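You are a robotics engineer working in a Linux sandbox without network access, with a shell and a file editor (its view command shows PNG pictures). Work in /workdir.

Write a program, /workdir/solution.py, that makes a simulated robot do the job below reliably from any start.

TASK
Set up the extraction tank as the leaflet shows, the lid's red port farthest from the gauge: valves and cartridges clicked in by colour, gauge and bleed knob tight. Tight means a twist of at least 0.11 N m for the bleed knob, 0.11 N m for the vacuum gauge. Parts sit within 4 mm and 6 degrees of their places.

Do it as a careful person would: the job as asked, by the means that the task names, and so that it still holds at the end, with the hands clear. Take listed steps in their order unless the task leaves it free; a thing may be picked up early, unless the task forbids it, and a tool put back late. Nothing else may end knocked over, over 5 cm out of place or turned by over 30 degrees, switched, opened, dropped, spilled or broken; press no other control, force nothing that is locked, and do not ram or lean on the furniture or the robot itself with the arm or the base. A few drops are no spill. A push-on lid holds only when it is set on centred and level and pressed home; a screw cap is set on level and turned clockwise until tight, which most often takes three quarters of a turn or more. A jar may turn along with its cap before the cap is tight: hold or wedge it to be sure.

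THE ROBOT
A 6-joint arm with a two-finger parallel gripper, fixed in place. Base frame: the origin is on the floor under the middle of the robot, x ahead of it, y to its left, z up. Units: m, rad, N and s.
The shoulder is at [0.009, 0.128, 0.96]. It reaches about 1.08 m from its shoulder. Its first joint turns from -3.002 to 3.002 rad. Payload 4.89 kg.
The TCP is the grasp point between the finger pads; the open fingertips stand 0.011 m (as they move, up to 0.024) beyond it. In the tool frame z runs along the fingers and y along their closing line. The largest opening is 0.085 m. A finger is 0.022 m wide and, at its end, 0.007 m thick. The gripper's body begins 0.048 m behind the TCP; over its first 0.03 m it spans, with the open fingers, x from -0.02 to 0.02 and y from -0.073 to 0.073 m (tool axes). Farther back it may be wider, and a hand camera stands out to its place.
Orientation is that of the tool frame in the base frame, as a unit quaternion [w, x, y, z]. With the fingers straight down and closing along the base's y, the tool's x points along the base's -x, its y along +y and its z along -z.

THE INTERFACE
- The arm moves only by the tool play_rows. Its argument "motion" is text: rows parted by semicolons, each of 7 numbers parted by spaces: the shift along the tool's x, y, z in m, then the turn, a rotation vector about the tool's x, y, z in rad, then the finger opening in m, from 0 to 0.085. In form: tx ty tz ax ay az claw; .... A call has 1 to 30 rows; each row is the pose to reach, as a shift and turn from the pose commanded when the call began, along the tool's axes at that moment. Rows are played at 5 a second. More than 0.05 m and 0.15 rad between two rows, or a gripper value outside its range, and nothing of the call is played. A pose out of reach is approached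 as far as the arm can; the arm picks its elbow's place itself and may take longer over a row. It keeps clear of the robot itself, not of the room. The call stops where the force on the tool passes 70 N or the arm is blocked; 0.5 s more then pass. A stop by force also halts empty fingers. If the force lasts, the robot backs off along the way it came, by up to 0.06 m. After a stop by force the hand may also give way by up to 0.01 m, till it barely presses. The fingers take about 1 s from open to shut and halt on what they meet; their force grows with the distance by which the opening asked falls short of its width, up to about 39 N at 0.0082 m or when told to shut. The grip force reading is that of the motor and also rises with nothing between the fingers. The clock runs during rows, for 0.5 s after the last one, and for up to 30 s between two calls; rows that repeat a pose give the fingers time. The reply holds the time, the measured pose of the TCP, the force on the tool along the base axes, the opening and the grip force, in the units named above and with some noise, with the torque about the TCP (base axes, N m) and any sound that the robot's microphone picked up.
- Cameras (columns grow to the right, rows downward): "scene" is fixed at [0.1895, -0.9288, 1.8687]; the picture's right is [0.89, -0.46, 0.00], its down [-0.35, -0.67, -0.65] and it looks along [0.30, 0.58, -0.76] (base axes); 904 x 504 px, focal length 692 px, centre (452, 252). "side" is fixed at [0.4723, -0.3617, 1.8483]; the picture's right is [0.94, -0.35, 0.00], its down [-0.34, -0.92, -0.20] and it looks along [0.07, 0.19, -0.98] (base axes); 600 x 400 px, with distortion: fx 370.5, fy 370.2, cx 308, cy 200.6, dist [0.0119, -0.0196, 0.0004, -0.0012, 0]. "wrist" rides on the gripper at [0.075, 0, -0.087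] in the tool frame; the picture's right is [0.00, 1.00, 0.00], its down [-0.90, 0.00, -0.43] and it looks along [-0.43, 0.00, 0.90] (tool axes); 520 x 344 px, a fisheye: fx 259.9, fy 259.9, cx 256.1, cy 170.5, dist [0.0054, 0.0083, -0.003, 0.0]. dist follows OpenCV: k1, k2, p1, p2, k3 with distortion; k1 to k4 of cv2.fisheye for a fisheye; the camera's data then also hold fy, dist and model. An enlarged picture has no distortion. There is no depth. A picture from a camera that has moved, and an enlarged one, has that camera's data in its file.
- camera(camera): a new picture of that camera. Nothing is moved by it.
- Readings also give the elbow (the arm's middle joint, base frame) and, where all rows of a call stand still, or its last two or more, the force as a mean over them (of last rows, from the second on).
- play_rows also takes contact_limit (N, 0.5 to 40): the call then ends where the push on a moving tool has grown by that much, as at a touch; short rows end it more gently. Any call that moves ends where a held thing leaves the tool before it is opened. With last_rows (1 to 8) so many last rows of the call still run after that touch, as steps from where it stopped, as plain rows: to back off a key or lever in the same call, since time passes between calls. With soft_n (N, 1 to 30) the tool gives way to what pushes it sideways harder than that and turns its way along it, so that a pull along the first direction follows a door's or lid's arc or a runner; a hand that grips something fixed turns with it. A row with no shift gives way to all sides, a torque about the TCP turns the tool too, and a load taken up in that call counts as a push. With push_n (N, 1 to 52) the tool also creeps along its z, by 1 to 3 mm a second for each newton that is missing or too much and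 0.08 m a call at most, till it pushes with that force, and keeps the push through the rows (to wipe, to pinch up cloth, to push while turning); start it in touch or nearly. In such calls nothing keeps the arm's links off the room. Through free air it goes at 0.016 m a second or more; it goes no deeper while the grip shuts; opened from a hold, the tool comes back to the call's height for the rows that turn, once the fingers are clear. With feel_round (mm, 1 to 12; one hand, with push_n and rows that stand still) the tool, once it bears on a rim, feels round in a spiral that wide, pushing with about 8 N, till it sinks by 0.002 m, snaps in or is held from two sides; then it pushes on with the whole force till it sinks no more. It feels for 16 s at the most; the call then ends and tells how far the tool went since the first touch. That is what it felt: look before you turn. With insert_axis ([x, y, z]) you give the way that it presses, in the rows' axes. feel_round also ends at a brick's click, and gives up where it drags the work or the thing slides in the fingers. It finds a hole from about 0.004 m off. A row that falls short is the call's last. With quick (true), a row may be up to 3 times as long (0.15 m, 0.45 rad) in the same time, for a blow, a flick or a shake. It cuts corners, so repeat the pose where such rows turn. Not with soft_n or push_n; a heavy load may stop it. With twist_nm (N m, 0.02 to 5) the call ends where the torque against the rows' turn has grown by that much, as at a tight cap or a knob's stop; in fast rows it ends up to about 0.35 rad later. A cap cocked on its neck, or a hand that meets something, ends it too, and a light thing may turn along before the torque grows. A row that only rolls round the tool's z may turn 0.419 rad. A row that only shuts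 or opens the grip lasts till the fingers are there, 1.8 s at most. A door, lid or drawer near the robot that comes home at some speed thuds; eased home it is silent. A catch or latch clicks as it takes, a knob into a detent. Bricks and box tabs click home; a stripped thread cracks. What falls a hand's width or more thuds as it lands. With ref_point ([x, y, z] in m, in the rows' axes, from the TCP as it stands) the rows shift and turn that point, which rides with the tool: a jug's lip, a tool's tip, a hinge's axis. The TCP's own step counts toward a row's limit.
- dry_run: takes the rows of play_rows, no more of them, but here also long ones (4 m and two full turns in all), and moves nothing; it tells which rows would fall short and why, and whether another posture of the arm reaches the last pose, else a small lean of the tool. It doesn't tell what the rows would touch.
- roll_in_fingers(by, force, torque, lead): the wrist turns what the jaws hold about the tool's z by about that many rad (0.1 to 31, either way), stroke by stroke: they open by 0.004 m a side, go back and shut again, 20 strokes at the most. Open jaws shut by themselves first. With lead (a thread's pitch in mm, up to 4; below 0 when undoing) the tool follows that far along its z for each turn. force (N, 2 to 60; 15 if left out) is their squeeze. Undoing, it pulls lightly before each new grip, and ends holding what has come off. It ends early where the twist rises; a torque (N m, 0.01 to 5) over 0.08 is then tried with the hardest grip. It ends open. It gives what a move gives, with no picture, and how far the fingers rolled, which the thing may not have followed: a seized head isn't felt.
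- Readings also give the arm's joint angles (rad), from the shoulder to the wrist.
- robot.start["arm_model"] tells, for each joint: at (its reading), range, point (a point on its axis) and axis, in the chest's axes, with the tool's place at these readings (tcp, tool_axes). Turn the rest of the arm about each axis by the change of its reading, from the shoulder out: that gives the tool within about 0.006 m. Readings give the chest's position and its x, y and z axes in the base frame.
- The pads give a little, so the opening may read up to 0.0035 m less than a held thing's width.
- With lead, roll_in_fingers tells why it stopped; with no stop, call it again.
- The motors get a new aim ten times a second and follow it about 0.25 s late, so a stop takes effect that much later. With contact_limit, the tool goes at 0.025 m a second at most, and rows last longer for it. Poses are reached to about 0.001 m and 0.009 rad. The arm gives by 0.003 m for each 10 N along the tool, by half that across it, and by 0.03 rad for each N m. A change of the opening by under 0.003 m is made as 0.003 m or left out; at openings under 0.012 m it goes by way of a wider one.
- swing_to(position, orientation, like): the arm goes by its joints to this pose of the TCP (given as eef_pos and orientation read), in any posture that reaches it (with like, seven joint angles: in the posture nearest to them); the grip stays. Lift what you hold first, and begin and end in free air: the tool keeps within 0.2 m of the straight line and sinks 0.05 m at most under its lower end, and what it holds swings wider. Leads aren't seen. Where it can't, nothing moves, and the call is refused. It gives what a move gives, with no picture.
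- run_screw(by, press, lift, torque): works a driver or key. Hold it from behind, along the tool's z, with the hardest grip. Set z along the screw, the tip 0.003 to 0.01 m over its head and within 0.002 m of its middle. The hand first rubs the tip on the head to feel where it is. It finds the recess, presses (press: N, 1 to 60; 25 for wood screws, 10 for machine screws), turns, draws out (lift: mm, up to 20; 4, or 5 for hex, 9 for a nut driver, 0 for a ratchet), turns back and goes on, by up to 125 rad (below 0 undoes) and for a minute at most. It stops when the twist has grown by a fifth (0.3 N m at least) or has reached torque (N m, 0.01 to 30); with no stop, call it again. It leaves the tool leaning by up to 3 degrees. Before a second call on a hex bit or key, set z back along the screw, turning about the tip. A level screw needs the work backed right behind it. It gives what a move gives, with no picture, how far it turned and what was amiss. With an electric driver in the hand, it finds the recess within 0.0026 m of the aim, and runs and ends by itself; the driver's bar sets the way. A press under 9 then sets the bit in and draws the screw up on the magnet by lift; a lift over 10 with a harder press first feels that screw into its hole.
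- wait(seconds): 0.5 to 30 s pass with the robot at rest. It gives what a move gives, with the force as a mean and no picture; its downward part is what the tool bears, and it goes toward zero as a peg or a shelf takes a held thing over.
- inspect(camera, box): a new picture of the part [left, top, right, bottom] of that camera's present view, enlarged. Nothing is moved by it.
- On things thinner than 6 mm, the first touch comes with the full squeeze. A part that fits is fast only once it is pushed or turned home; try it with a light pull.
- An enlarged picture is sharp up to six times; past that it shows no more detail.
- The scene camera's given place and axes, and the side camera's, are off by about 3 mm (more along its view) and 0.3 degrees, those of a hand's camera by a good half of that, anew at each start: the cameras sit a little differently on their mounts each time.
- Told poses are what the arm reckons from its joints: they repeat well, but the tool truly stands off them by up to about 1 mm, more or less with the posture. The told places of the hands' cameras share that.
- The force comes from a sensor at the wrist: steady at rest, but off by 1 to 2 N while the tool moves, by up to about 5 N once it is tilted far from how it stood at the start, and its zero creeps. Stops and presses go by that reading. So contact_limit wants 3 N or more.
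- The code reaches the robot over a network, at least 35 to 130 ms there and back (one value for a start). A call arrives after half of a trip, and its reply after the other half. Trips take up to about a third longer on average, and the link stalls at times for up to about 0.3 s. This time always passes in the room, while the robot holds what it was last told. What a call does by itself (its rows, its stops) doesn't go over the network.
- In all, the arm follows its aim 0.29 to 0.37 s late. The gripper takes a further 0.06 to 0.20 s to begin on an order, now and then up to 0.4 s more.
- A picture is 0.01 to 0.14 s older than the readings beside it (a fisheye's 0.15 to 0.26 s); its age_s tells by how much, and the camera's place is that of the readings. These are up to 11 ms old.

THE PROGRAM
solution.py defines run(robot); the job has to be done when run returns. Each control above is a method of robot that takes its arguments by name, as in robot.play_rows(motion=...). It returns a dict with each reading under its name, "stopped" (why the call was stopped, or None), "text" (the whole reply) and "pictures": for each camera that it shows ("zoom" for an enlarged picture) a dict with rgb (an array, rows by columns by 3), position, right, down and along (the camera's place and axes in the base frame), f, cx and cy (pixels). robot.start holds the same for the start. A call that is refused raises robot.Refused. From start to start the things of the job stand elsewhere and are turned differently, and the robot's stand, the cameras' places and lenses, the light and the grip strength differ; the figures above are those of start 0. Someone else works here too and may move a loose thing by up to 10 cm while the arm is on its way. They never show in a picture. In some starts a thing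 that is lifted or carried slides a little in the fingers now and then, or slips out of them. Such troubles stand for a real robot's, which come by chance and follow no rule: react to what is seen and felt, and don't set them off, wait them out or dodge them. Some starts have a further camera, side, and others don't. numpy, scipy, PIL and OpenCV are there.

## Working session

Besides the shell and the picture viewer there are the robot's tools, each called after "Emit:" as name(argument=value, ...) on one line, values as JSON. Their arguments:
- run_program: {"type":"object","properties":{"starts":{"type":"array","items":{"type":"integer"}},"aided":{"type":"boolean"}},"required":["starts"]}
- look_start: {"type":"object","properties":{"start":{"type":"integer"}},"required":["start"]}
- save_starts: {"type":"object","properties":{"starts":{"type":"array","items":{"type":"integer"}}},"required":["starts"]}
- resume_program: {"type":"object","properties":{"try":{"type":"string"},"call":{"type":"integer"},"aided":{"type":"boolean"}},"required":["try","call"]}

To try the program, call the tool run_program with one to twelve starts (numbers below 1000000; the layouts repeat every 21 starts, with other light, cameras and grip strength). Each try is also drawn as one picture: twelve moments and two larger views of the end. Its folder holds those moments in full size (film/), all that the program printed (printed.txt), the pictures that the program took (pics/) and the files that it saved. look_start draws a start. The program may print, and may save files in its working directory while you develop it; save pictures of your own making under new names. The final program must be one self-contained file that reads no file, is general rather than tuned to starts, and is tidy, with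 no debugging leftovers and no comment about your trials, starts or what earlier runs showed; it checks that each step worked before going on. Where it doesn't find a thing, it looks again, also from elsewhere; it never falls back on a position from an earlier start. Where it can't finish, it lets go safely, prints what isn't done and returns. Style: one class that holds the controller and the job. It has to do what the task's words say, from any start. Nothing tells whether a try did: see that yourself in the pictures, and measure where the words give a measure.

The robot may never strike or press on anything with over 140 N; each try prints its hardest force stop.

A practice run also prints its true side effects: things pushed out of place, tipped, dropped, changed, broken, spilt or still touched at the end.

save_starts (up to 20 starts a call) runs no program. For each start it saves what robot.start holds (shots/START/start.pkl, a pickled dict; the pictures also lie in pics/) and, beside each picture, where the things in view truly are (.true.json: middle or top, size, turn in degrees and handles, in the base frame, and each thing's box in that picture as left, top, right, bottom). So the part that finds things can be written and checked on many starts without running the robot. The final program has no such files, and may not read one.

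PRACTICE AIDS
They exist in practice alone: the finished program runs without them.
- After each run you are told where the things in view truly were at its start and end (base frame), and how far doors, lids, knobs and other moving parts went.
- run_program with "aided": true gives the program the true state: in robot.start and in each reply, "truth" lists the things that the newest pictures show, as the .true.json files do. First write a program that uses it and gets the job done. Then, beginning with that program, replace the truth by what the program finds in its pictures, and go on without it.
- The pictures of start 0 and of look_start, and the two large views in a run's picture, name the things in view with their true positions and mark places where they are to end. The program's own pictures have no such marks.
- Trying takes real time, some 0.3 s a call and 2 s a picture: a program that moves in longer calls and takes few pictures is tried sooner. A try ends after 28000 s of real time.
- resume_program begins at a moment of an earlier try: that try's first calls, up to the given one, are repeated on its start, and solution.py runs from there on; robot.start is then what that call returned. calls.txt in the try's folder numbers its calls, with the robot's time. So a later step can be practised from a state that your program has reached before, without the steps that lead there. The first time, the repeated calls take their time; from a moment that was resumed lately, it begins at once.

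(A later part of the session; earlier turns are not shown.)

```bash
cd /workdir && cat src/bb_grips.py src/c_control.py
```

```text
# ---------------------------------------------------------------- grips

RELIEF_CORNER = np.array([-0.45, -0.8])
FINGER_MARGINS = (1, 2, 3, 5)


def relief(mat, obstacles):
    """Maps, in cells of 1 mm, of how high things stand on the bench, widened by various margins.

    The bench's ends, its back and the leaflet count as walls.
    """
    cells = level_grid(RELIEF_CORNER, -RELIEF_CORNER, MM)
    leaflet = np.where(np.abs(cells[..., 1]) < 0.26, (cells[..., 0] - 0.115) * 1.7, -1)
    heights = np.maximum(np.minimum(leaflet, 0.27), -0.008).astype(np.float32)
    heights[(cells[..., 0] > 0.36) | (np.abs(cells[..., 1] + 0.01) > 0.63) & (cells[..., 0] > -0.35)] = 1
    slices = []
    for model, pose in [(MAT, mat)] + obstacles:
        local = inverse(mat) @ pose
        for part in model.prisms:
            bottom, top = np.split(apply(local, part.corners), 2)
            count = int((part.high - part.low) * np.sin(lean(local)) / 0.005) + 1
            rings = np.linspace(bottom, top, count + 1)
            slices += [np.vstack(pair) for pair in zip(rings, rings[1:])]
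    for points in sorted(slices, key=lambda points: points[:, 2].max()):
        fill_hull(heights, (points[:, :2] - RELIEF_CORNER)[:, ::-1] / MM, points[:, 2].max())
    widened = {margin: cv2.dilate(heights, cv2.getStructuringElement(cv2.MORPH_ELLIPSE, (2 * margin + 1,) * 2))
               for margin in (*FINGER_MARGINS, 8)}
    widened[55] = cv2.dilate(heights, np.ones((111, 111), np.uint8))
    return Record(origin=inverse(mat), heights=widened)


def headroom(ground, points, margin):
    """How high the points are above all that stands within a margin, in mm, of them."""
    local = apply(ground.origin, points)
    heights = ground.heights[margin]
    cells = np.clip(np.rint((local[..., :2] - RELIEF_CORNER) / MM).astype(int), 0, np.array(heights.shape) - 1)
    return local[..., 2] - heights[cells[..., 0], cells[..., 1]]


def across_grips(model):
    """Ways to hold a thing with the fingers closing across its axis.

    Each has the tool's pose in the thing's frame, the angle between tool and axis, and a
    measure of how firmly it holds.
    """
    radius, low, high = model.grip
    tip = fingertip(2 * radius)
    axis = np.arange(low + 0.5 * MM, high, MM)[:, None] * Z
    fingers = np.vstack(hand_points(2 * radius + MM))
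    widest = 45 if model.flat else 135
    angles = [sign * angle for angle in (15, 30, 37.5, 45, 52.5, 60, 75, 90, 120, 135) for sign in (1, -1)]
    grips = []
    for angle in np.radians([0] + [angle for angle in angles if abs(angle) <= widest]):
        corner = np.array([-0.011 * np.sign(np.tan(angle + 1e-6)), 0, tip])
        depths = [11] if angle == 0 else [8, 11] if abs(angle) < 0.3 else [5, 6, 7, 8.5, 11]
        for depth, station in itertools.product(np.array(depths) * MM, np.arange(low, high + 0.012, (high - low) / 8)):
            tool = frame((np.sign(angle + 1e-6) * depth, 0, station + MM), (np.pi - angle) * Y) @ frame(-corner)
            local = apply(inverse(tool), axis)
            held = axis[(np.abs(local[:, 0]) < 0.011) & (np.abs(local[:, 2] - tip + 0.0185) < 0.0185), 2]
            points = apply(tool, fingers)
            if len(held) >= 7 and min(prism_distance(part, points).min() for part in model.prisms) > 0:
                firmness = 3 * min(len(held), 14) / 14 + 2 * min(depth / 0.007, 1)
                grips.append(Record(tool=tool, angle=angle, width=2 * radius, firmness=firmness,
                                    foot=points[:, 2].min(), middle=held.mean()))
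    return grips


def endwise_grips(model):
    """Ways to hold a thing by its two ends, for when its sides can't be reached."""
    length = model.corners[:, 2].max()
    turn = frame(turn=np.pi / 2 * X) @ frame(turn=-np.pi / 2 * Y)
    return [Record(tool=frame((0, 0, length / 2), flip * Y) @ turn @ frame((offset, 0, depth - fingertip(length))),
                   angle=None, width=length, firmness=1.5 - 150 * abs(offset) + 200 * depth)
            for flip in (0, np.pi) for offset in (-0.006, -0.003, 0, 0.003, 0.006) for depth in (0.004, 0.006)]


def spun(pose, count):
    """A round thing's pose turned about its axis in equal steps, the first with its y level."""
    level = np.arctan2(-pose[2, 1], -pose[2, 0]) if not is_standing(pose) else 0.0
    return [pose @ frame(turn=(level + angle) * Z) for angle in np.linspace(0, 2 * np.pi, count, endpoint=False)]


def centred(in_hand, grip):
    """A thing's pose in the tool frame once the closing fingers have squared it up."""
    if grip.angle is None:
        return in_hand
    axis, pivot = in_hand[:3, 2], apply(in_hand, grip.middle * Z)
    return frame(pivot * (1, 0, 1), np.cross(axis, unit(axis * (1, 0, 1)))) @ frame(-pivot) @ in_hand

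# ---------------------------------------------------------------- the controller and the job

class TankSetup:
    """Moves the arm, keeps track of the things on the bench and does the job."""

    WIDE = 0.085
    BENCH_GUESS = 0.75

    def __init__(self, robot):
        self.robot = robot
        self.opening = self.WIDE
        self.read(robot.start)
        self.aim = self.tool
        self.learn_arm()
        self.mat = None
        self.held = None
        self.surveys = 0
        self.correction = frame()
        shapes = {'tank': TANK, 'lid': LID, 'vial holder': HOLDER, 'vacuum gauge': GAUGE}
        shapes.update({f'{colour} cartridge': cartridge_shape(colour) for colour in LID_PORTS})
        shapes.update(dict.fromkeys(VIAL_HOLES, VIAL))
        shapes['bleed knob'] = KNOB
        shapes.update({f'{colour} valve': valve_shape(colour) for colour in LID_PORTS})
        self.things = {name: Record(name=name, model=model, pose=None, placed=False, done=False)
                       for name, model in shapes.items()}
        self.tank, self.lid, self.holder = (self.things[name] for name in ('tank', 'lid', 'vial holder'))

    # ------------------------------------------------------------ the arm

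    def learn_arm(self):
        """Takes the arm's measures and the hand camera's place from the start's data."""
        arm = self.robot.start['arm_model']
        points, axes = np.array(arm['point']), np.array(arm['axis'])
        side = axes[1]

        def span(a, b):
            return np.linalg.norm(np.cross(points[b] - points[a], side))

        centre = points[5] + axes[5] * ((points[6] - points[5]) @ axes[5])
        self.shoulder = points[0] + self.robot.start['chest position']
        self.stretch = span(1, 3) + span(3, 4) - 0.008
        self.wrist_side = (centre - points[0]) @ side
        self.wrist_length = np.linalg.norm(centre - points[5])
        self.hand_length = np.linalg.norm(arm['tcp'] - centre)
        self.roll_limit = arm['range'][6][1] - 0.1
        self.lens = self.robot.start['pictures']['wrist']
        axes = np.array([self.lens['right'], self.lens['down'], self.lens['along']]).T
        self.mount = inverse(self.tool) @ frame(self.lens['position'], axes)

    def posture(self, tool):
        """The arm's posture at a tool pose: how far it is from full stretch, the roll and bend
        of its wrist, and where the wrist's joints are."""
        centre = tool[:3, 3] - self.hand_length * tool[:3, 2]
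        offset = centre - self.shoulder
        swing = np.arctan2(offset[1], offset[0]) - np.arcsin(min(self.wrist_side / np.hypot(*offset[:2]), 1))
        side = np.array([-np.sin(swing), np.cos(swing), 0])
        inward = unit(np.cross(side, tool[:3, 2]))
        joint = centre + self.wrist_length * inward
        roll = np.arctan2(tool[:3, 0] @ np.cross(tool[:3, 2], inward), tool[:3, 0] @ inward)
        reach = joint - self.wrist_side * side - self.shoulder
        return Record(slack=self.stretch - np.linalg.norm(reach), roll=roll, bend=abs(side @ tool[:3, 2]),
                      outward=np.cross(side, Z), joints=np.array([centre, joint, joint - self.wrist_side * side]))

    def reachable(self, tool, roll_room=0.0):
        posture = self.posture(tool)
        return posture.slack > 0 and abs(posture.roll) < self.roll_limit - roll_room and posture.bend < 0.9

    def drawn_in(self, tool):
        """The pose, moved towards the robot as far as it takes to reach it."""
        while (posture := self.posture(tool)).slack < 0:
            tool = frame(-0.003 * posture.outward) @ tool
        return tool

    def read(self, reply):
        w, x, y, z = reply['orientation']
        self.tool = frame(reply['eef_pos'], Rotation.from_quat([x, y, z, w]).as_matrix())
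        self.width = reply['width']
        self.force = np.array(reply.get('mean force', reply['ft_force']))
        self.reply = reply
        return reply

    def play(self, poses, openings=None, **options):
        """Plays tool poses as rows, counted from the pose last aimed at.

        Tells whether all were played; a stop that none of the options asks for is a trouble.
        """
        rows = list(zip(poses, openings or itertools.repeat(self.opening)))
        for first in range(0, len(rows), 30):
            steps = [(inverse(self.aim) @ pose, opening) for pose, opening in rows[first:first + 30]]
            motion = '; '.join(' '.join(f'{value:.6f}' for value in (*step[:3, 3], *rotation_vector(step), opening))
                               for step, opening in steps)
            stopped = self.read(self.robot.play_rows(motion=motion, **options))['stopped']
            self.aim, self.opening = rows[first:first + 30][-1]
            if stopped or 'push_n' in options:
                self.aim = self.tool
            if stopped and not options:
                raise Trouble(f'the arm {stopped}')
            if stopped:
                return False
        return True

    def line(self, start, end, step=0.04):
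        """Poses from start to end on a straight line, with the wrist rolling the way that it can."""
        tip = np.cross(start[:3, 2], end[:3, 2])
        tip = unit(tip) * np.arctan2(np.linalg.norm(tip), start[:3, 2] @ end[:3, 2])
        rolls = self.posture(start).roll, self.posture(end).roll
        poses = []
        for share in np.linspace(0, 1, 61)[1:]:
            pose = frame(start[:3, 3] + share * (end[:3, 3] - start[:3, 3]), frame(turn=share * tip)[:3, :3] @ start[:3, :3])
            poses.append(pose @ frame(turn=(rolls[0] + share * (rolls[1] - rolls[0]) - self.posture(pose).roll) * Z))
        if min(self.posture(pose).slack for pose in poses) < -0.004:
            poses = [self.drawn_in(pose) for pose in poses]
        steps = [inverse(a) @ b for a, b in zip([start] + poses, poses)]
        effort = np.cumsum([max(np.linalg.norm(s[:3, 3]) / step, np.linalg.norm(rotation_vector(s)) / 0.125) + 1e-9
                            for s in steps])
        rows = []
        for mark in np.linspace(0, effort[-1], int(effort[-1]) + 2)[1:]:
            i = min(np.searchsorted(effort, mark), len(poses) - 1)
            before = effort[i - 1] if i else 0.0
            back = (effort[i] - mark) / (effort[i] - before)
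            rows.append(poses[i] @ frame(-back * steps[i][:3, :3].T @ steps[i][:3, 3], -back * rotation_vector(steps[i])))
        return rows

    def glide(self, target, step=0.04, **options):
        """Moves straight to a pose from where the tool is; tells whether nothing stopped the move."""
        self.aim = self.tool
        return self.play(self.line(self.tool, target, step), **options)

    def home_in(self, target, within=0.3 * MM):
        """Removes what a move has left of the distance to a pose."""
        for _ in range(4):
            error = inverse(self.tool) @ target
            if np.linalg.norm(error[:3, 3]) < within and np.linalg.norm(rotation_vector(error)) < 0.005:
                return
            self.glide(target)

    def travel(self, target):
        """Goes to a pose by rising over everything on the bench, crossing and coming down."""
        ceiling = self.ceiling()
        start = self.aim = self.tool
        up, over = (self.drawn_in(raised(pose, max(ceiling - self.lowest(pose), 0))) for pose in (start, target))
        crossing = self.line(up, over)
        crossing = [raised(pose, np.clip(ceiling - self.lowest(pose), 0, 0.02)) for pose in crossing]
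        poses = self.line(start, up) + crossing + self.line(over, target, 0.03)
        return self.play(poses + [target])

    def lowest(self, tool):
        """The height of the lowest point of the hand and what it holds."""
        points = [(x, y, 0.025) for x in (-0.011, 0.011) for y in (-0.05, 0.05)] + [(0.095, 0, -0.08)]
        if self.held:
            points = np.vstack([points, apply(self.held.in_hand, self.held.thing.model.corners)])
        return min(apply(tool, points)[:, 2].min(), self.posture(tool).joints[:, 2].min() - 0.06)

    def ceiling(self):
        """A height at which the hand passes over everything on the bench."""
        tops = [apply(thing.pose, thing.model.corners)[:, 2].max() for thing in self.things.values()
                if thing.pose is not None and not (self.held and thing is self.held.thing)]
        return max(tops + [self.mat[2, 3] + 0.08]) + 0.025

    def set_opening(self, opening):
        self.opening = opening
        self.play([self.aim] * 2)

    # ------------------------------------------------------------ looking

    def picture(self, point, radius):
        """An enlarged picture of the hand camera of what lies within radius of a point."""
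        local = apply(inverse(self.tool @ self.mount), point)
        distance = np.linalg.norm(local)
        angle = np.arctan2(np.linalg.norm(local[:2]), local[2])
        middle = np.array([self.lens['cx'], self.lens['cy']]) + self.lens['f'] * angle * unit(local[:2])
        half = max(self.lens['f'] * np.arctan(radius / distance), 38)
        size = np.array(self.lens['rgb'].shape[1::-1])
        middle = np.clip(middle, min(half, 100), size - min(half, 100))
        box = np.r_[np.maximum(middle - half, 0), np.minimum(middle + half, size)]
        self.read(self.robot.wait(seconds=0.5))
        picture = self.robot.inspect(camera='wrist', box=[int(value) for value in box])['pictures']['zoom']
        view = make_view(picture, distance)
        view.camera = view.told @ self.correction
        view.tool = self.tool
        for corners in finger_boxes(self.width):
            fill_hull(view.clear, project(view, apply(self.tool, list(itertools.product(*corners.T)))), 0)
        view.inner = cv2.erode(view.clear, np.ones((9, 9), np.uint8), borderValue=0)
        view.unclaimed = view.clear.copy()
        return view

    def viewpoint(self, point, distance, sideways=0.0, tilt=0.0, spin=0.0):
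        """A reachable tool pose whose camera sees a point from above, clear of the fingers.

        The camera looks outwards by tilt (more if the arm is too short), stands off to one
        side by the angle sideways, and is turned about the vertical by spin.
        """
        offset = point - self.shoulder
        outward = np.arctan2(offset[1], offset[0]) - np.arcsin(min(self.wrist_side / np.hypot(*offset[:2]), 1))
        for more in np.arange(0, 1.2, 0.05):
            turn = (frame(turn=outward * Z) @ frame(turn=-(tilt + more) * Y) @ frame(turn=spin * Z)
                    @ frame(turn=(np.pi + 0.24) * Y))
            sight = turn[:3, :3] @ unit(np.array([-0.245, np.tan(sideways), 1]))
            tool = frame(point - distance * sight) @ turn @ frame(-self.mount[:3, 3])
            if self.reachable(tool):
                return tool
        return self.drawn_in(tool)

    def view_from(self, point, radius, distance, **angles):
        tool = self.viewpoint(point, distance, **angles)
        self.travel(raised(tool, max(self.ceiling() - self.lowest(tool), 0)))
        return self.picture(point, radius)

    def find_mat(self):
        """Finds the work mat roughly in the scene camera's picture, to know where to look."""
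        view = make_view(self.robot.camera(camera='scene')['pictures']['scene'], 1.2)
        view.unclaimed = view.clear
        teal = cv2.blur(view.maps[SURFACES.index('mat')] + 1, (5, 5)) / 2
        cell = 0.01
        grid = np.stack(np.meshgrid(np.arange(0.2, 1.4, cell), np.arange(-1, 1, cell), [self.BENCH_GUESS],
                                    indexing='ij'), -1)[:, :, 0]
        results = []
        for yaw in np.radians(np.arange(-180, 180, 3)):
            points = apply(frame(turn=yaw * Z), grid)
            cover = cv2.blur(sample(teal, project(view, points)), np.int32(2 * MAT.anchor.half[::-1] / cell),
                             borderType=cv2.BORDER_CONSTANT)
            results.append((cover.max(), frame(points.reshape(-1, 3)[cover.argmax()], yaw * Z)))
        cover, pose = max(results, key=lambda pair: pair[0])
        if cover < 0.25:
            return None
        return fit_colours(MAT, pose @ frame(np.r_[-MAT.anchor.at, 0]), [view], [0.016, 0.016, 0, 0, 0, 0.04], 4)

    def overview(self, shift=0.0):
        """Overlapping pictures of the mat and the bench round it."""
        columns = np.linspace(-0.44, 0.4, 6) + shift
        if apply(inverse(self.mat), self.tool[:3, 3])[1] > 0:
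            columns = columns[::-1]
        places = [(-0.15 + shift / 2, y, 0) for y in columns] + [(shift / 2, y, 0) for y in columns[::-1]]
        return [self.view_from(apply(self.mat, place), 0.2, 0.36, tilt=0.3) for place in places]
```

```bash
cd /workdir && cat src/d_job.py src/e_hand.py
```

```text
    # ------------------------------------------------------------ keeping track of things

    def loose(self):
        return [thing for thing in self.things.values()
                if not thing.placed and not (self.held and thing is self.held.thing)]

    def others(self, *excluded):
        """The shapes and poses of the known things but these."""
        return [(thing.model, thing.pose) for thing in self.things.values()
                if thing.pose is not None and not any(thing is other for other in excluded)]

    def claim(self, views, obstacles):
        for view in views:
            view.unclaimed = view.clear.copy()
            for model, pose in obstacles + [(LEAFLET, self.mat @ LEAFLET_PLACE)]:
                blank(view, view.unclaimed, model, pose)

    def find_tank(self):
        """Finds the tank, the mat and the hand camera's true place; gives the views of the bench."""
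        for attempt in range(3):
            self.mat = self.find_mat()
            if self.mat is None:
                self.glide(frame(0.1 * Z, (-0.4, 0.8, 0)[attempt] * Z) @ self.tool)
                continue
            views = self.overview(0.04 * attempt)
            pose, quality = max((settle(TANK, guess, best_views(TANK, guess, views))
                                 for guess in (self.mat, search(TANK, views, (self.mat, (-0.15, -0.25), (0.1, 0)))[0])
                                 if guess is not None and len(best_views(TANK, guess, views)) > 1),
                                key=lambda pair: pair[1], default=(None, 0))
            if quality > TANK.least:
                break
        else:
            raise Trouble('the tank was not found')
        self.tank.pose, self.tank.placed = pose, True
        ports = apply(pose, np.mean(list(TANK_PORTS.values()), 0) * MM)
        close = [self.view_from(ports, 0.055, distance, tilt=tilt, spin=spin) for distance, tilt, spin in
                 ((0.2, 0.2, -1.5), (0.36, 0.1, -1.5), (0.2, 0.1, 0), (0.24, 0.95, 0), (0.2, 0.2, 1.5), (0.36, 0.1, 1.5))]
        self.correction = fit_camera([self.tank], close, self.correction, (5, 4, 3, 2, 1.5, 1, 0.7, 0.5))
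        self.correction = fit_camera([self.tank], close + views, self.correction, (1.5, 1, 0.7, 0.5, 0.4))
        self.mat = max((fit_edges(MAT, guess, views, [0.004, 0.004, 0.004, 1e-4, 1e-4, 0.02], (4, 3, 2, 1.5, 1))
                        for guess in (self.tank.pose, self.mat)), key=lambda pose: edge_match(MAT, pose, views))
        return views

    def survey(self, views=None):
        """Finds all things that are not yet in their places."""
        self.surveys += 1
        views = views or self.overview(0.05 * np.sin(2.4 * self.surveys))
        loose = self.loose()
        self.claim(views, self.others(*loose))
        for thing in loose:
            thing.pose = None
        regions = [(self.mat, (-0.3, -0.58), (0.16, 0.52))]
        regions += [(raised(self.tank.pose, height), (-0.06, -0.16), (0.06, 0.12)) for height in (0.035, 0.088)]
        for region in regions:
            identify([thing for thing in loose if thing.pose is None], views, region, self.others())
        self.note('survey ' + ', '.join(thing.name for thing in loose if thing.pose is None))

    def examine(self, thing):
        """Measures a thing and its neighbours from close by; tells whether it is where it was."""
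        model = thing.model
        point = apply(thing.pose, model.middle)
        radius, distance = model.size + (0.02 if model.flat else 0.045), 0.28 if model.flat else 0.24
        angles = [(-0.45, 0.1), (0, 0.6), (0.45, 0.1)]
        if model.kind == 'vial' and not is_standing(thing.pose):
            outward = self.posture(frame(point, np.pi * Y)).outward
            axis = thing.pose[:3, 2] * np.sign(thing.pose[:3, 2] @ outward)
            angles.append((0.7 * axis @ np.cross(Z, outward), 0.9 * axis @ outward))
        views = [self.view_from(point, radius, distance, sideways=sideways, tilt=tilt) for sideways, tilt in angles]
        for other in self.loose():
            if other is not thing and other.pose is not None and len(best_views(other.model, other.pose, views)) > 2:
                self.claim(views, self.others(other))
                pose, quality = settle(other.model, other.pose, views)
                if quality > other.model.least + 0.1 and np.linalg.norm(pose[:3, 3] - other.pose[:3, 3]) < 0.008:
                    other.pose = pose
        self.claim(views, self.others(thing))
        pose, quality = settle(model, thing.pose, views)
        if not model.flat:
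            ground = raised(self.mat, max(apply(pose, model.corners)[:, 2].min() - self.mat[2, 3] - 0.015, 0))
            near = apply(inverse(ground), point)[:2]
            pose, quality = max((pose, quality - oddness(model, pose, ground) + 0.03),
                                search(model, views, (ground, near - 0.035, near + 0.035), self.others(thing)),
                                key=lambda pair: pair[1])
        self.note('examine', thing, pose, quality, views)
        if quality < model.least:
            return False
        thing.pose = mouth_up(pose, views) if model.kind == 'vial' else pose
        return True

    def locate(self, thing):
        """Makes sure of where a thing is, searching the whole bench if need be."""
        for attempt in range(4):
            if attempt or thing.pose is None:
                self.survey()
            if thing.pose is not None and self.examine(thing):
                return
        raise Trouble(f'the {thing.name} was not found')

    # ------------------------------------------------------------ planning grips

    def stance(self, ground, tool, width, gaps, roll_room=0.1):
        """How good it is for the hand to come down to a pose, and the best of the gaps to leave
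        between each finger and a thing of that width; None if it can't be there."""
        tilt = np.arccos(np.clip(-tool[2, 2], -1, 1))
        if tilt > 1.15 or not (self.reachable(tool, roll_room) and self.reachable(raised(tool, 0.06), roll_room)):
            return None
        posture = self.posture(tool)
        if headroom(ground, posture.joints, 55).min() < 0.065:
            return None
        options = []
        for gap in gaps:
            opening = min(width + 2 * gap, self.WIDE)
            fingers, body = (apply(tool, points) for points in hand_points(round(opening, 4)))
            if headroom(ground, body, 8).min() > 0.003:
                clear = sum(headroom(ground, fingers, margin).min() > 0.8 * MM for margin in FINGER_MARGINS)
                options += [((0, 2, 3, 3.5)[clear - 1], opening)] if clear else []
        if not options:
            return None
        room, opening = max(options)
        return Record(tool=tool, opening=opening,
                      merit=room - 1.6 * tilt ** 2 - 0.12 * abs(posture.roll) - 2 * ramp(posture.bend, 0.6, 0.9))

    def plan(self, thing, goals, grips, rise=lambda grip: 0.0):
        """The best way to take a thing and bring it to one of the goal poses, or None.

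        rise tells for a grip how far above the goal the thing is let go; None rules the grip out.
        """
        model = thing.model
        taking = relief(self.mat, self.others())
        giving = relief(self.mat, self.others(thing) + [(model, goals[0])] * (len(goals) < 3))
        spins = np.linspace(0, 2 * np.pi, 24, endpoint=False)
        best = None
        for grip in sorted(grips, key=lambda grip: -grip.firmness):
            if rise(grip) is None:
                continue
            bonus = grip.firmness - 150 * rise(grip)
            if best and bonus + 7 < best.merit:
                continue

            def first(poses, ground, gaps):
                stances = [self.stance(ground, pose @ grip.tool, grip.width, gaps) for pose in poses]
                return max(filter(None, stances), key=lambda stance: stance.merit, default=None)

            ends = [raised(goal, rise(grip)) for goal in goals]
            if model.flat:
                pairs = [([thing.pose @ frame(turn=spin * Z)], [end @ frame(turn=spin * Z) for end in ends]) for spin in spins]
            else:
                pairs = [(spun(thing.pose, 24), [pose for end in ends for pose in spun(end, 24 if is_standing(end) else 2)])]
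            for starts, finishes in pairs:
                take = first(starts, taking, (0.0025, 0.004, 0.006, 0.009))
                give = take and first(finishes, giving, (0.003, 0.005))
                if give and (not best or bonus + take.merit + give.merit > best.merit):
                    in_hand = inverse(take.tool) @ (thing.pose if model.flat else take.tool @ inverse(grip.tool))
                    best = Record(thing=thing, grip=grip, take=take, give=give, in_hand=in_hand,
                                  goal=raised(give.tool @ in_hand, -rise(grip)), rise=rise(grip),
                                  merit=bonus + take.merit + give.merit)
        return best

    # ------------------------------------------------------------ taking and carrying

    def creep(self, target, limit=4.0):
        """Moves slowly to a pose, but only up to a touch; gives the distance that is left."""
        self.glide(target, step=0.003, contact_limit=limit)
        return np.linalg.norm(target[:3, 3] - self.tool[:3, 3])

    def holding(self):
        return self.held is not None and -0.004 < self.width - self.held.grip.width < 0.0055

    def check_hold(self):
        if not self.holding():
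            raise Trouble(f'the {self.held.thing.name} is not between the fingers')

    def take(self, plan):
        """Grips a thing as planned and lifts it."""
        thing, model = plan.thing, plan.thing.model
        self.opening = plan.take.opening
        self.travel(raised(plan.take.tool, 0.03))
        views = [self.picture(apply(thing.pose, model.middle), model.size + 0.012)]
        self.claim(views, self.others(thing))
        pose = self.refit_at_rest(thing, views)
        quality = match(model, pose, views)
        self.note('late', thing, pose, quality, views, thing.pose)
        if quality < 0.6 * model.least:
            raise Trouble(f'the {thing.name} is no longer where it was')
        target = pose @ inverse(thing.pose) @ plan.take.tool
        thing.pose = target @ plan.in_hand
        self.home_in(raised(target, 0.028))
        if self.creep(target) > 2.5 * MM:
            raise Trouble(f'the fingers met something beside the {thing.name}')
        if self.reply['stopped']:
            self.glide(raised(self.tool, MM))
        plan.in_hand = centred(inverse(self.tool) @ thing.pose, plan.grip)
        self.held = plan
        self.set_opening(0.0)
        self.note('closed', thing)
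        self.check_hold()
        if self.creep(raised(self.tool, 0.025), 10) > 5 * MM:
            raise Trouble(f'the {thing.name} did not come up')
        self.check_hold()
        thing.pose = None

    def refit_at_rest(self, thing, views):
        """A thing's pose after it may have rolled or rocked a little."""
        if thing.model.flat or is_standing(thing.pose):
            return thing.pose
        start = spun(thing.pose, 1)[0]
        pose = fit_edges(thing.model, start, views, [2e-4, 0.002, 2e-4, 0.05, 0.003, 1e-4], (3, 2, 1.2, 0.8, 0.5))
        return pose @ inverse(start) @ thing.pose

    def check_in_hand(self):
        """Measures how the held thing sits between the fingers."""
        self.check_hold()
        held, model = self.held, self.held.thing.model
        pose = self.tool @ held.in_hand
        views = [self.picture(apply(pose, model.middle), model.size + 0.012)]
        spread = [0.002, 0.002, 0.002, 0.05, 0.05, 0.05] if model.flat else [0.001, 0.0002, 0.002, 0.005, 0.05, 1e-4]
        fitted = fit_edges(model, pose, views, spread, (3, 2, 1.2, 0.8, 0.5, 0.3))
        self.note('in hand', held.thing, fitted, match(model, fitted, views), views, pose)
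        if model.flat:
            held.in_hand = inverse(self.tool) @ fitted

    def tool_for(self, pose):
        """The tool's pose that brings the held thing to a pose."""
        return pose @ inverse(self.held.in_hand)

    def lower(self, goal, depth, rise=0.0):
        """Carries the held thing over a goal that lies at a depth and lowers it up to a touch,
        or to a rise above the goal; gives how high above the goal it then is."""
        self.travel(self.tool_for(raised(goal, depth + 0.015)))
        self.check_in_hand()
        self.home_in(self.tool_for(raised(goal, depth + 0.005)))
        self.creep(self.tool_for(raised(goal, rise or -0.003)))
        self.check_hold()
        self.note('lowered %.1f' % (1e3 * self.height_over(goal)), self.held.thing)
        return self.height_over(goal)

    def height_over(self, goal):
        return (self.tool @ self.held.in_hand)[2, 3] - goal[2, 3]

    def push(self, force, **options):
        """Pushes straight down with a force."""
        self.play([self.aim] * 8, push_n=force, insert_axis=[round(-value, 4) for value in self.tool[2, :3]], **options)
        self.note('push', None)

    def insert(self, goal, depth, rise=0.0):
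        """Lowers the held thing into an opening of some depth, feeling for it if it lands on the rim."""
        height = self.lower(goal, depth, rise)
        if abs(height - depth) < 3 * MM:
            self.push(6, feel_round=4)
            self.check_hold()
            height = self.height_over(goal)
            self.note('felt %.1f' % (1e3 * height), self.held.thing)
        return height

    def let_go(self, opening):
        """Opens the fingers and draws them up; notes where the thing was left."""
        self.held.thing.pose = self.tool @ self.held.in_hand
        self.held = None
        self.set_opening(opening)
        self.glide(raised(self.tool, 0.03), step=0.01)

    # ------------------------------------------------------------ making room

    def resting_poses(self, thing, upright):
        """Poses, upright or lying, in which a thing has the most room on the robot's side of the mat."""
        model = thing.model
        ground = relief(self.mat, self.others(thing))
        room = MM * cv2.distanceTransform(np.uint8(np.abs(ground.heights[1]) < MM), cv2.DIST_L2, 5)
        places = level_grid((-0.2, -0.36), (-0.06, 0.34), 0.005).reshape(-1, 1, 3)
        turns = [frame(turn=angle * Z) for angle in (0, np.pi)] if upright else [
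            frame(turn=angle * Z) @ frame(turn=-np.pi / 2 * Y) for angle in (0, -0.7, 0.7)]
        poses = []
        for pose in (turn @ frame(-model.middle) for turn in turns):
            corners = apply(pose, model.corners)
            cells = np.int32(((places + corners)[..., :2] - RELIEF_CORNER) / MM)
            merit = np.minimum(room[cells[..., 0], cells[..., 1]].min(1), 0.06)
            merit -= 0.03 * np.linalg.norm(places[:, 0] - (-0.15, 0, 0), axis=1)
            poses.append(self.mat @ frame(places[merit.argmax(), 0] - corners[:, 2].min() * Z) @ pose)
        return poses

    def set_down(self, goal):
        self.lower(goal, 0.0)
        self.let_go(self.held.give.opening)

    def restage(self, thing):
        """Moves a thing to a free spot, upright if it has to be and can be; tells whether there was a way."""
        model = thing.model
        grips = across_grips(model)
        ways = [(True, grips)] * (model.kind not in ('valve', 'cartridge'))
        ways += [(False, grips), (False, endwise_grips(model))] * (not model.flat)
        for upright, grips in ways:
            if plan := self.plan(thing, self.resting_poses(thing, upright), grips):
                self.note(f'restage upright={upright} angle={plan.grip.angle}', thing)
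                self.take(plan)
                self.set_down(plan.goal)
                return True
        return False

    def make_room(self, thing):
        """Moves a thing that can't be taken as needed to a free spot, or else what lies nearest to it."""
        if self.restage(thing):
            return
        middle = apply(thing.pose, thing.model.middle)
        gaps = [(np.linalg.norm(apply(other.pose, other.model.corners) - middle, axis=1).min(), other)
                for other in self.loose() if other is not thing and other.pose is not None]
        for gap, other in sorted(gaps, key=lambda pair: pair[0]):
            if gap < 0.07 and self.examine(other) and self.restage(other):
                return
        raise Trouble(f'there is no room for the fingers at the {thing.name}')

    def fetch(self, thing, goals, rise):
        """Takes a thing in such a way that it can be brought to one of the goals."""
        for _ in range(5):
            self.locate(thing)
            if plan := self.plan(thing, goals, across_grips(thing.model), rise):
                self.note(f'plan angle={np.degrees(plan.grip.angle):.0f} firm={plan.grip.firmness:.1f} foot={plan.grip.foot * 1e3:.1f} rise={plan.rise * 1e3:.1f} merit={plan.merit:.1f} open={plan.take.opening * 1e3:.1f}', thing)
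                self.take(plan)
                return plan
            self.make_room(thing)
        raise Trouble(f'the {thing.name} could not be taken')

    def recover(self):
        """Brings the hand up and empties it after a step went wrong."""
        held = self.held
        if self.holding() and held.thing.pose is None and self.creep(raised(self.tool, 0.02), 8) < 0.005:
            upright = is_standing(self.tool @ held.in_hand)
            spins = [0] if held.thing.model.flat else np.linspace(0, 2 * np.pi, 24, endpoint=False)
            goals = [goal @ frame(turn=spin * Z) for goal in self.resting_poses(held.thing, upright) for spin in spins]
            goal = min(goals, key=lambda goal: self.tool_for(goal)[2, 2] - self.reachable(self.tool_for(goal))
                       + 0.05 * abs(self.posture(self.tool_for(goal)).roll))
            with contextlib.suppress(Trouble):
                self.set_down(goal)
        if self.held:
            self.held = None
            self.set_opening(held.give.opening)
        self.glide(raised(self.tool, max(self.ceiling() - self.lowest(self.tool), 0.01)), step=0.01)
```

```bash
cd /workdir && cat src/f_steps.py dev/notes.py dev/nv.py dev/build.py dev/lg.sh
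```

```text
    # ------------------------------------------------------------ checking the tank

    def seat_of(self, thing):
        """The pose in which a thing is to end."""
        kind, first_word = thing.model.kind, thing.name.split()[0]
        if kind in ('knob', 'gauge'):
            return self.tank.pose @ frame(np.array(TANK_PORTS[thing.name]) * MM - 0.01 * Z)
        if kind in ('holder', 'lid'):
            return self.tank.pose @ frame((0.03 if kind == 'holder' else 0.09) * Z)
        if kind == 'vial':
            return self.holder.pose @ frame((0, VIAL_HOLES[thing.name] * MM, -0.02))
        return self.lid.pose @ frame((0, LID_PORTS[first_word] * MM, -0.02 if kind == 'valve' else 0.007))

    def look_down(self, radius=0.085, distance=0.22):
        """Pictures of both halves of the tank from above."""
        halves = [apply(self.tank.pose, (0, y, 0.085)) for y in (-0.07, 0.07)]
        halves.sort(key=lambda point: np.linalg.norm(point - self.tool[:3, 3]))
        return [self.view_from(point, radius, distance) for point in halves]

    def mask(self, views, kinds):
        """Copies of the views, without the things of these kinds that are in their places."""
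        copies = [Record(**{**vars(view), 'inner': view.inner.copy(), 'unclaimed': view.clear.copy()}) for view in views]
        for view, thing in itertools.product(copies, self.things.values()):
            if thing.placed and thing.model.kind in kinds:
                blank(view, view.inner, thing.model, thing.pose)
                blank(view, view.unclaimed, thing.model, thing.pose)
        return copies

    def follow_tank(self):
        """Measures the tank anew, with all that sits on it, as it may have slid; gives the views."""
        for radius, distance, reach in ((0.085, 0.22, 0.025), (0.2, 0.36, 0.11), (0.085, 0.22, 0.025)):
            views = self.look_down(radius, distance)
            base = self.lid if self.lid.placed else self.tank
            if base is self.lid:
                pose, quality = settle(LID, base.pose, self.mask(views, ('valve', 'cartridge')))
                pose = frame(np.r_[pose[:2, 3], base.pose[2, 3]], heading(pose) * Z)
            else:
                pose, quality = fit_rim(base.pose, self.mask(views, ('knob', 'gauge')), reach)
            self.note('follow', Record(name=base.name, model=LID if base is self.lid else RIM), pose, quality, views, base.pose)
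            if quality > 0.4:
                shift = pose @ inverse(base.pose)
                for thing in self.things.values():
                    if thing.placed:
                        thing.pose = shift @ thing.pose
                if reach < 0.1:
                    return views
        raise Trouble('the tank is no longer where it was')

    def confirm(self, thing, views):
        """Makes sure that the views show a thing in its place; if not, it counts as loose again."""
        model, seat = thing.model, self.seat_of(thing)
        above = {'holder': ('vial',), 'lid': ('valve', 'cartridge')}.get(model.kind, ())
        views = [view for view in self.mask(views, above) if share_in_view(view, model, seat) > 0.3]
        if model.flat:
            pose, quality = settle(model, thing.pose, views)
        else:
            pose = fit_edges(model, seat, views, [0.001, 0.001, 0.001, 0.02, 0.02, 1e-4], (1.5, 1, 0.6))
            quality = match(model, pose, views)
        self.note('confirm', thing, pose, quality, views, seat)
        error = np.abs(apply(inverse(seat), pose[:3, 3]))
        thing.placed = quality > model.least and error.max() < 4 * MM and lean(pose) < (0.03 if model.flat else 0.08)
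        thing.pose = pose if model.flat or not thing.placed else seat
        if not thing.placed:
            raise Trouble(f'the {thing.name} does not sit in its place')

    # ------------------------------------------------------------ the steps of the leaflet

    def screwing_hand(self, thing):
        """How far the fingers may turn to either side at a port, and the tool's pose by that angle
        and by the height that the thread has yet to go."""
        is_gauge = thing.model.kind == 'gauge'
        grip = frame((0.032 if is_gauge else 0.015) * Z, np.pi * Y) @ frame(-fingertip(2 * thing.model.grip[0]) * Z)
        middle = min((self.seat_of(thing) @ frame(turn=side * np.pi / 2 * Z) @ grip for side in (1, -1)),
                     key=lambda tool: abs(self.posture(tool).roll))
        return 0.42 if is_gauge else 0.7, lambda angle, height: raised(middle, max(height, 0)) @ frame(turn=angle * Z)

    def start_thread(self, thing):
        """Sets the knob or the gauge on its port and turns it until the thread holds it."""
        seat = self.seat_of(thing)
        swing, tool_at = self.screwing_hand(thing)
        lowest_foot = 0.03 if thing.model.kind == 'gauge' else 0.012
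        plan = self.fetch(thing, [seat], lambda grip: 0.0 if grip.angle == 0 and grip.foot > lowest_foot else None)
        height = self.lower(frame(seat[:3, 3], heading(tool_at(-swing, 0) @ plan.in_hand) * Z), 0.01)
        for _ in range(3):
            if not 0.001 < height < 0.014:
                break
            start, slack = self.aim, self.force[2]
            self.play([start @ frame(share * 2 * swing * THREAD_LEAD * Z, share * 2 * swing * Z)
                       for share in np.linspace(0, 1, 12)], twist_nm=0.1)
            self.play([raised(self.aim, 0.002)] * 6)
            pull = slack - self.force[2]
            self.play([raised(self.aim, -0.002)])
            self.note(f'pull {pull:.1f}', thing)
            if pull > 2.5:
                thing.placed = True
                self.let_go(plan.grip.width + 0.007)
                thing.pose = raised(seat, height - 2 * swing * THREAD_LEAD)
                return
            self.glide(raised(start, 0.002))
            self.push(6, feel_round=3)
            height = self.height_over(seat)
        raise Trouble(f'the thread of the {thing.name} did not take')

    def tighten(self, thing):
        """Screws the knob or the gauge down, stroke by stroke, until the wrist feels it tight."""
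        swing, tool_at = self.screwing_hand(thing)
        wide = 2 * thing.model.grip[0] + 0.007
        height = thing.pose[2, 3] - self.seat_of(thing)[2, 3]
        angles = np.linspace(-swing, swing, int(2 * swing / 0.135) + 2)
        self.opening = wide
        self.travel(tool_at(swing, height + 0.02))
        self.home_in(tool_at(swing, height + 0.02))
        if self.creep(tool_at(swing, height)) > 2.5 * MM:
            raise Trouble(f'the fingers met something at the {thing.name}')
        angle, idle, twists = swing, [], []
        for _ in range(80):
            back = [tool_at(step, height) for step in (angle, *angles[angles <= angle][::-1], -swing, -swing)]
            self.play(back, [wide] * (len(back) - 2) + [0.0] * 2)
            if abs(self.width + 0.007 - wide) > 0.004:
                raise Trouble(f'the fingers did not find the {thing.name} on its port')
            idle.append(self.reply['torque'][2])
            angle = swing
            if not self.play([tool_at(step, height - (step + swing) * THREAD_LEAD) for step in angles], twist_nm=0.07):
                angle = heading(inverse(tool_at(0, 0)) @ self.tool)
                twists = twists[-1:]
                while angle < swing + 0.05 and not self.is_tight(twists):
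                    angle += 0.02
                    self.play([tool_at(angle, height - (angle + swing) * THREAD_LEAD)] * 2)
                    twists.append(self.reply['torque'][2] - np.mean(idle[-10:]))
                self.note(f'twists {np.round(twists, 2)} h {height * 1e3:.1f} n {len(idle)}', thing)
            height -= (angle + swing) * THREAD_LEAD
            if self.is_tight(twists) or height < -0.005:
                break
        self.set_opening(wide)
        self.glide(raised(self.tool, 0.03), step=0.01)
        thing.pose = raised(self.seat_of(thing), max(height, 0))
        if not self.is_tight(twists) or height > 0.003:
            raise Trouble(f'the {thing.name} did not come tight')
        self.follow_tank()

    @staticmethod
    def is_tight(twists):
        return len(twists) > 0 and (twists[-1] > 2 * TIGHT or len(twists) > 2 and np.mean(twists[-3:]) > 1.35 * TIGHT)

    def set_in(self, thing):
        """Lowers the holder, a vial or the lid into its place."""
        seat, kind = self.seat_of(thing), thing.model.kind
        goals = [seat, seat @ frame(turn=np.pi * Z)] if kind == 'holder' else [seat]
        plan = self.fetch(thing, goals, lambda grip: 0.0 if abs(grip.angle) < 0.3 else None)
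        if abs(self.insert(plan.goal, {'holder': 0.072, 'vial': 0.02, 'lid': 0.008}[kind])) > 2.8 * MM:
            raise Trouble(f'the {thing.name} did not go into its place')
        self.let_go(plan.give.opening)
        thing.placed = True
        views = self.follow_tank()
        if kind == 'vial':
            self.confirm(self.holder, views)
        self.confirm(thing, views)

    def plug_in(self, thing):
        """Sets a valve into its port of the lid, or a cartridge into its valve."""
        stem = thing.model.prisms[0].high

        def rise(grip):
            needed = max(stem + 0.0015 - grip.foot, 0.0)
            return needed if needed <= (0.01 if thing.model.kind == 'valve' else 0) else None

        plan = self.fetch(thing, [self.seat_of(thing)], rise)
        if self.insert(plan.goal, stem, plan.rise) > stem - 3 * MM:
            raise Trouble(f'the {thing.name} did not go into its place')
        self.let_go(plan.give.opening)
        thing.placed = True

    def press_home(self, thing):
        """Presses a valve or a cartridge with the shut fingertips until it clicks."""
        seat = self.seat_of(thing)
        top = apply(seat, thing.model.corners[:, 2].max() * Z)
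        tool = frame(top + fingertip(0.0) * Z, self.mat[:3, :3] @ frame(turn=np.pi * Y)[:3, :3])
        self.opening = 0.0
        self.travel(raised(tool, 0.02))
        self.home_in(raised(tool, 0.02))
        self.creep(raised(tool, -0.003))
        self.note('press touch %.1f' % (1e3 * (self.tool[2, 3] - tool[2, 3])), thing)
        for force in (8, 16, 24, 32, 40, 50):
            self.push(force)
            self.note('press %d %.1f' % (force, 1e3 * (self.tool[2, 3] - tool[2, 3])), thing)
        self.glide(raised(self.tool, 0.04), step=0.01)
        thing.pose = seat
        self.confirm(thing, self.follow_tank())

    def attempt(self, place, thing, fasten):
        """Puts a thing in its place and fastens it, trying again if that goes wrong."""
        for number in range(6):
            try:
                if number:
                    self.recover()
                    views = self.follow_tank()
                    if thing.placed and not fasten:
                        self.confirm(thing, views)
                if not thing.placed:
                    place(thing)
                if fasten:
                    fasten(thing)
                thing.done = True
                return
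            except (Trouble, self.robot.Refused) as trouble:
                self.note(f'TROUBLE {trouble}')
        raise Trouble(f'the {thing.name} could not be put in its place')

    def work(self):
        if self.mat is None:
            self.survey(self.find_tank())
        steps = [(self.start_thread, name, self.tighten) for name in TANK_PORTS]
        steps += [(self.set_in, name, None) for name in ('vial holder', *VIAL_HOLES, 'lid')]
        steps += [(self.plug_in, f'{colour} {kind}', self.press_home)
                  for kind in ('valve', 'cartridge') for colour in LID_PORTS]
        for place, name, fasten in steps:
            if not self.things[name].done:
                self.attempt(place, self.things[name], fasten)


def run(robot):
    TankSetup(robot).work()
import json, os, pickle, base64, zlib
_count = [0]
_calls = [0]
def _tname(n):
    if n.startswith('vial ') and n != 'vial holder': return 'collecting vial'
    return {'lid': 'tank lid'}.get(n, n.replace(' valve', ' flow valve'))
_STD = ('clock', 'eef_pos', 'orientation', 'ft_force', 'mean force', 'torque', 'width', 'grip_force', 'joint', 'elbow', 'chest', 'stopped in')
def _note(self, what, thing=None, pose=None, quality=None, views=(), before=None):
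    out = f"[{self.reply.get('clock', 0):.0f}|{_calls[0]}] {what} {thing.name if thing else ''}"
    if pose is not None:
        c = apply(pose, thing.model.middle)
        out += f' at {(c * 1e3).round(1)} tilt {np.degrees(lean(pose)):.1f} q {quality:.2f}'
        if before is not None:
            d = inverse(before) @ pose
            out += f' moved {((apply(d, thing.model.middle) - thing.model.middle) * 1e3).round(1)} {np.degrees(rotation_vector(d)).round(1)}'
        T = [t for t in (getattr(self, 'truth', None) or []) if t['name'] == _tname(thing.name)]
        if T:
            t = min(T, key=lambda t: np.linalg.norm(c - t['centre']))
            out += f" | err {((c - t['centre']) * 1e3).round(1)} tilt {t.get('tilt')}"
    elif not views:
        r = self.reply
        out += f" tcp {(self.tool[:3, 3] * 1e3).round(1)} w {self.width * 1e3:.1f} F {self.force.round(1)} T {r['torque']} {(r['stopped'] or '')[8:60]} "
        out += ' / '.join(l for l in r['text'].split('\n') if not l.startswith(_STD))[:300]
    if views:
        ims = []
        for v in views:
            im = (v.rgb * 255).astype(np.uint8)
            if pose is not None:
                e = visible_edges(thing.model, apply(inverse(pose), v.camera[:3, 3]), 5 * v.pixel)
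                for p in project(v, apply(pose, e[:, :3])):
                    cv2.circle(im, tuple(int(x) for x in np.round(p)), 1, (255, 0, 255), -1)
            ims.append(cv2.resize(im, (520, 520)))
        _count[0] += 1
        name = f"n{_count[0]:03d}_{what.split()[0]}_{thing.name.replace(' ', '') if thing else ''}"
        cv2.imwrite(name + '.jpg', np.hstack(ims)[..., ::-1])
        if KEEP_VIEWS:
            pickle.dump(dict(pose=pose, before=before, name=thing and thing.name, mat=self.mat, tank=self.tank.pose, truth=getattr(self, 'truth', None),
                             things={n: (t.pose, t.placed) for n, t in self.things.items()},
                             views=[dict(jpg=cv2.imencode('.jpg', (v.rgb * 255).round().astype(np.uint8), [1, 97])[1], told=v.camera, f=v.f, centre=v.centre, pixel=v.pixel, clear=zlib.compress(v.clear.tobytes()), tool=v.tool, unclaimed=zlib.compress(v.unclaimed.tobytes())) for v in views]), open(name + '.pkl', 'wb'))
        out += f' ({_count[0]})'
    LOG.write(out + '\n'); LOG.flush()
KEEP_VIEWS = True
LOG = open('log.txt', 'w')
def log(*a):
    LOG.write(' '.join(str(x) for x in a) + '\n'); LOG.flush()
TankSetup.note = _note
class _Spy:
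    def __init__(self, robot, job): self.__dict__.update(_r=robot, _j=job)
    def __getattr__(self, name):
        f = getattr(self._r, name)
        if not callable(f) or name == 'Refused': return f
        def call(**k):
            r = f(**k)
            _calls[0] += 1
            if r.get('truth'): self._j.truth = r['truth']
            extra = [l for l in r['text'].split('\n') if 'sound' in l or 'heard' in l or 'left the tool' in l or 'short' in l or 'blocked' in l or 'passed' in l]
            if extra: log(f'    call {_calls[0]} {name}:', ' / '.join(extra)[:250])
            return r
        return call
def _save(self, tag):
    state = {k: v for k, v in self.__dict__.items() if k not in ('robot', 'things', 'tank', 'lid', 'holder', 'reply', 'lens', 'truth', 'held')}
    state['lens'] = {k: (v if k != 'rgb' else np.zeros(v.shape[:2] + (0,))) for k, v in self.lens.items()}
    state['_things'] = {n: {k: v for k, v in vars(t).items() if k != 'model'} for n, t in self.things.items()}
    state['_calls'] = _calls[0]
    pickle.dump(state, open(f'cp{_calls[0]:04d}.state', 'wb'))
    log(f'== checkpoint {_calls[0]} {tag}')
_init = TankSetup.__init__
def _new_init(self, robot):
    if RESUME:
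        TankSetup.learn_arm = lambda self: None
    _init(self, robot); self.robot = _Spy(robot, self)
    if RESUME:
        state = pickle.loads(base64.b64decode(RESUME))
        for n, d in state.pop('_things').items(): vars(self.things[n]).update(d)
        _calls[0] = state.pop('_calls')
        self.__dict__.update(state)
TankSetup.__init__ = _new_init
_attempt = TankSetup.attempt
def _new_attempt(self, step, thing, *a):
    _save(self, f'before {thing.name}')
    if STOP and thing.name.startswith(STOP): raise SystemExit
    return _attempt(self, step, thing, *a)
TankSetup.attempt = _new_attempt
"""load saved note pickles"""
import sys,glob,pickle,zlib
exec(''.join(open(f).read() for f in sorted(glob.glob('/workdir/src/*.py'))))
np.set_printoptions(suppress=True,precision=2,linewidth=160)
MODELS={'tank': TANK, 'lid': LID, 'vial holder': HOLDER, 'vacuum gauge': GAUGE,'bleed knob':KNOB}
MODELS.update({f'{c} cartridge': cartridge_shape(c) for c in LID_PORTS}); MODELS.update({f'{c} valve': valve_shape(c) for c in LID_PORTS})
MODELS.update({f'vial {n}':VIAL for n in range(1,5)})
def nload(path):
    if not path.endswith('.pkl'):
        run,n=path.split(':'); path=glob.glob(f'/workdir/runs/{run}*/n{int(n):03d}_*.pkl')[0] if '_' not in run else glob.glob(f'/workdir/runs/{run}/n{int(n):03d}_*.pkl')[0]
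    d=Record(**pickle.load(open(path,'rb'))); vs=[]
    for v in d.views:
        rgb=cv2.imdecode(v['jpg'],1) if 'jpg' in v else v['rgb']
        T=v['told']
        w=make_view(dict(rgb=rgb,position=T[:3,3],right=T[:3,0],down=T[:3,1],along=T[:3,2],f=v['f'],cx=v['centre'][0]+.5,cy=v['centre'][1]+.5),v['pixel']*v['f'])
        un=lambda b: np.frombuffer(zlib.decompress(b),np.uint8).reshape(rgb.shape[:2]).copy() if isinstance(b,bytes) else b
        w.clear=un(v['clear']); w.unclaimed=un(v['unclaimed']); w.tool=v['tool']
        w.inner=cv2.erode(w.clear,np.ones((9,9),np.uint8),borderValue=0); vs.append(w)
    d.views=vs; d.model=MODELS.get(d.name); d.path=path
    return d
def ndraw(v,items=(),pts=None,size=None,crop=None):
    im=(v.rgb*255).astype(np.uint8).copy()
    for model,pose in items:
        e=visible_edges(model,apply(inverse(pose),v.camera[:3,3]),6*v.pixel)
        for p in project(v,apply(pose,e[:,:3])): cv2.circle(im,tuple(int(x) for x in np.round(p*16)),12,(255,0,255),-1,cv2.LINE_AA,4)
    if pts is not None:
        for p in project(v,pts): cv2.circle(im,tuple(int(x) for x in np.round(p*16)),16,(255,0,0),-1,cv2.LINE_AA,4)
    if crop is not None:
        c,r=crop; p=project(v,c); h=r/ (np.linalg.norm(c-v.camera[:3,3])/v.f)
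        s=(size or 400)/(2*h); im=cv2.warpAffine(im,np.array([[s,0,-s*(p[0]-h)],[0,s,-s*(p[1]-h)]]),(size or 400,)*2,flags=cv2.INTER_CUBIC)
    elif size: im=cv2.resize(im,(size,size))
    return im
def show(ims,cols=None,out='/tmp/a.png'):
    cols=cols or len(ims); ims=list(ims)+[np.zeros_like(ims[0])]*(-len(ims)%cols)
    cv2.imwrite(out,np.vstack([np.hstack(ims[i:i+cols]) for i in range(0,len(ims),cols)])[...,::-1])
"""build.py [extra.py ...] [resume=runs/X/cpNNNN.state] [stop=name]"""
import sys,glob,base64
s=''.join(open(f).read() for f in sorted(glob.glob('/workdir/src/*.py')))
opts=dict(a.split('=',1) for a in sys.argv[1:] if '=' in a)
extras=[a for a in sys.argv[1:] if '=' not in a]
if extras:
    s+='\n\nRESUME = %r\nSTOP = %r\n'%(base64.b64encode(open(opts['resume'],'rb').read()).decode() if 'resume' in opts else None, opts.get('stop'))
for extra in extras: s+='\n\n'+open(extra).read()
open('/workdir/solution.py','w').write(s)
compile(s,'solution.py','exec')
#!/bin/bash
# lg.sh run [grep -v pattern]
sed -E 's/ tcp \[[^]]*\]//; s/ T \[[^]]*\]//; s/in row [0-9]+: the force on the tool changed by as much.*/touch/; s/  +/ /g; s/\[ /[/g' /workdir/runs/$1*/log.txt | grep -Ev "${2:-^$}" | cut -c1-${W:-200}
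```

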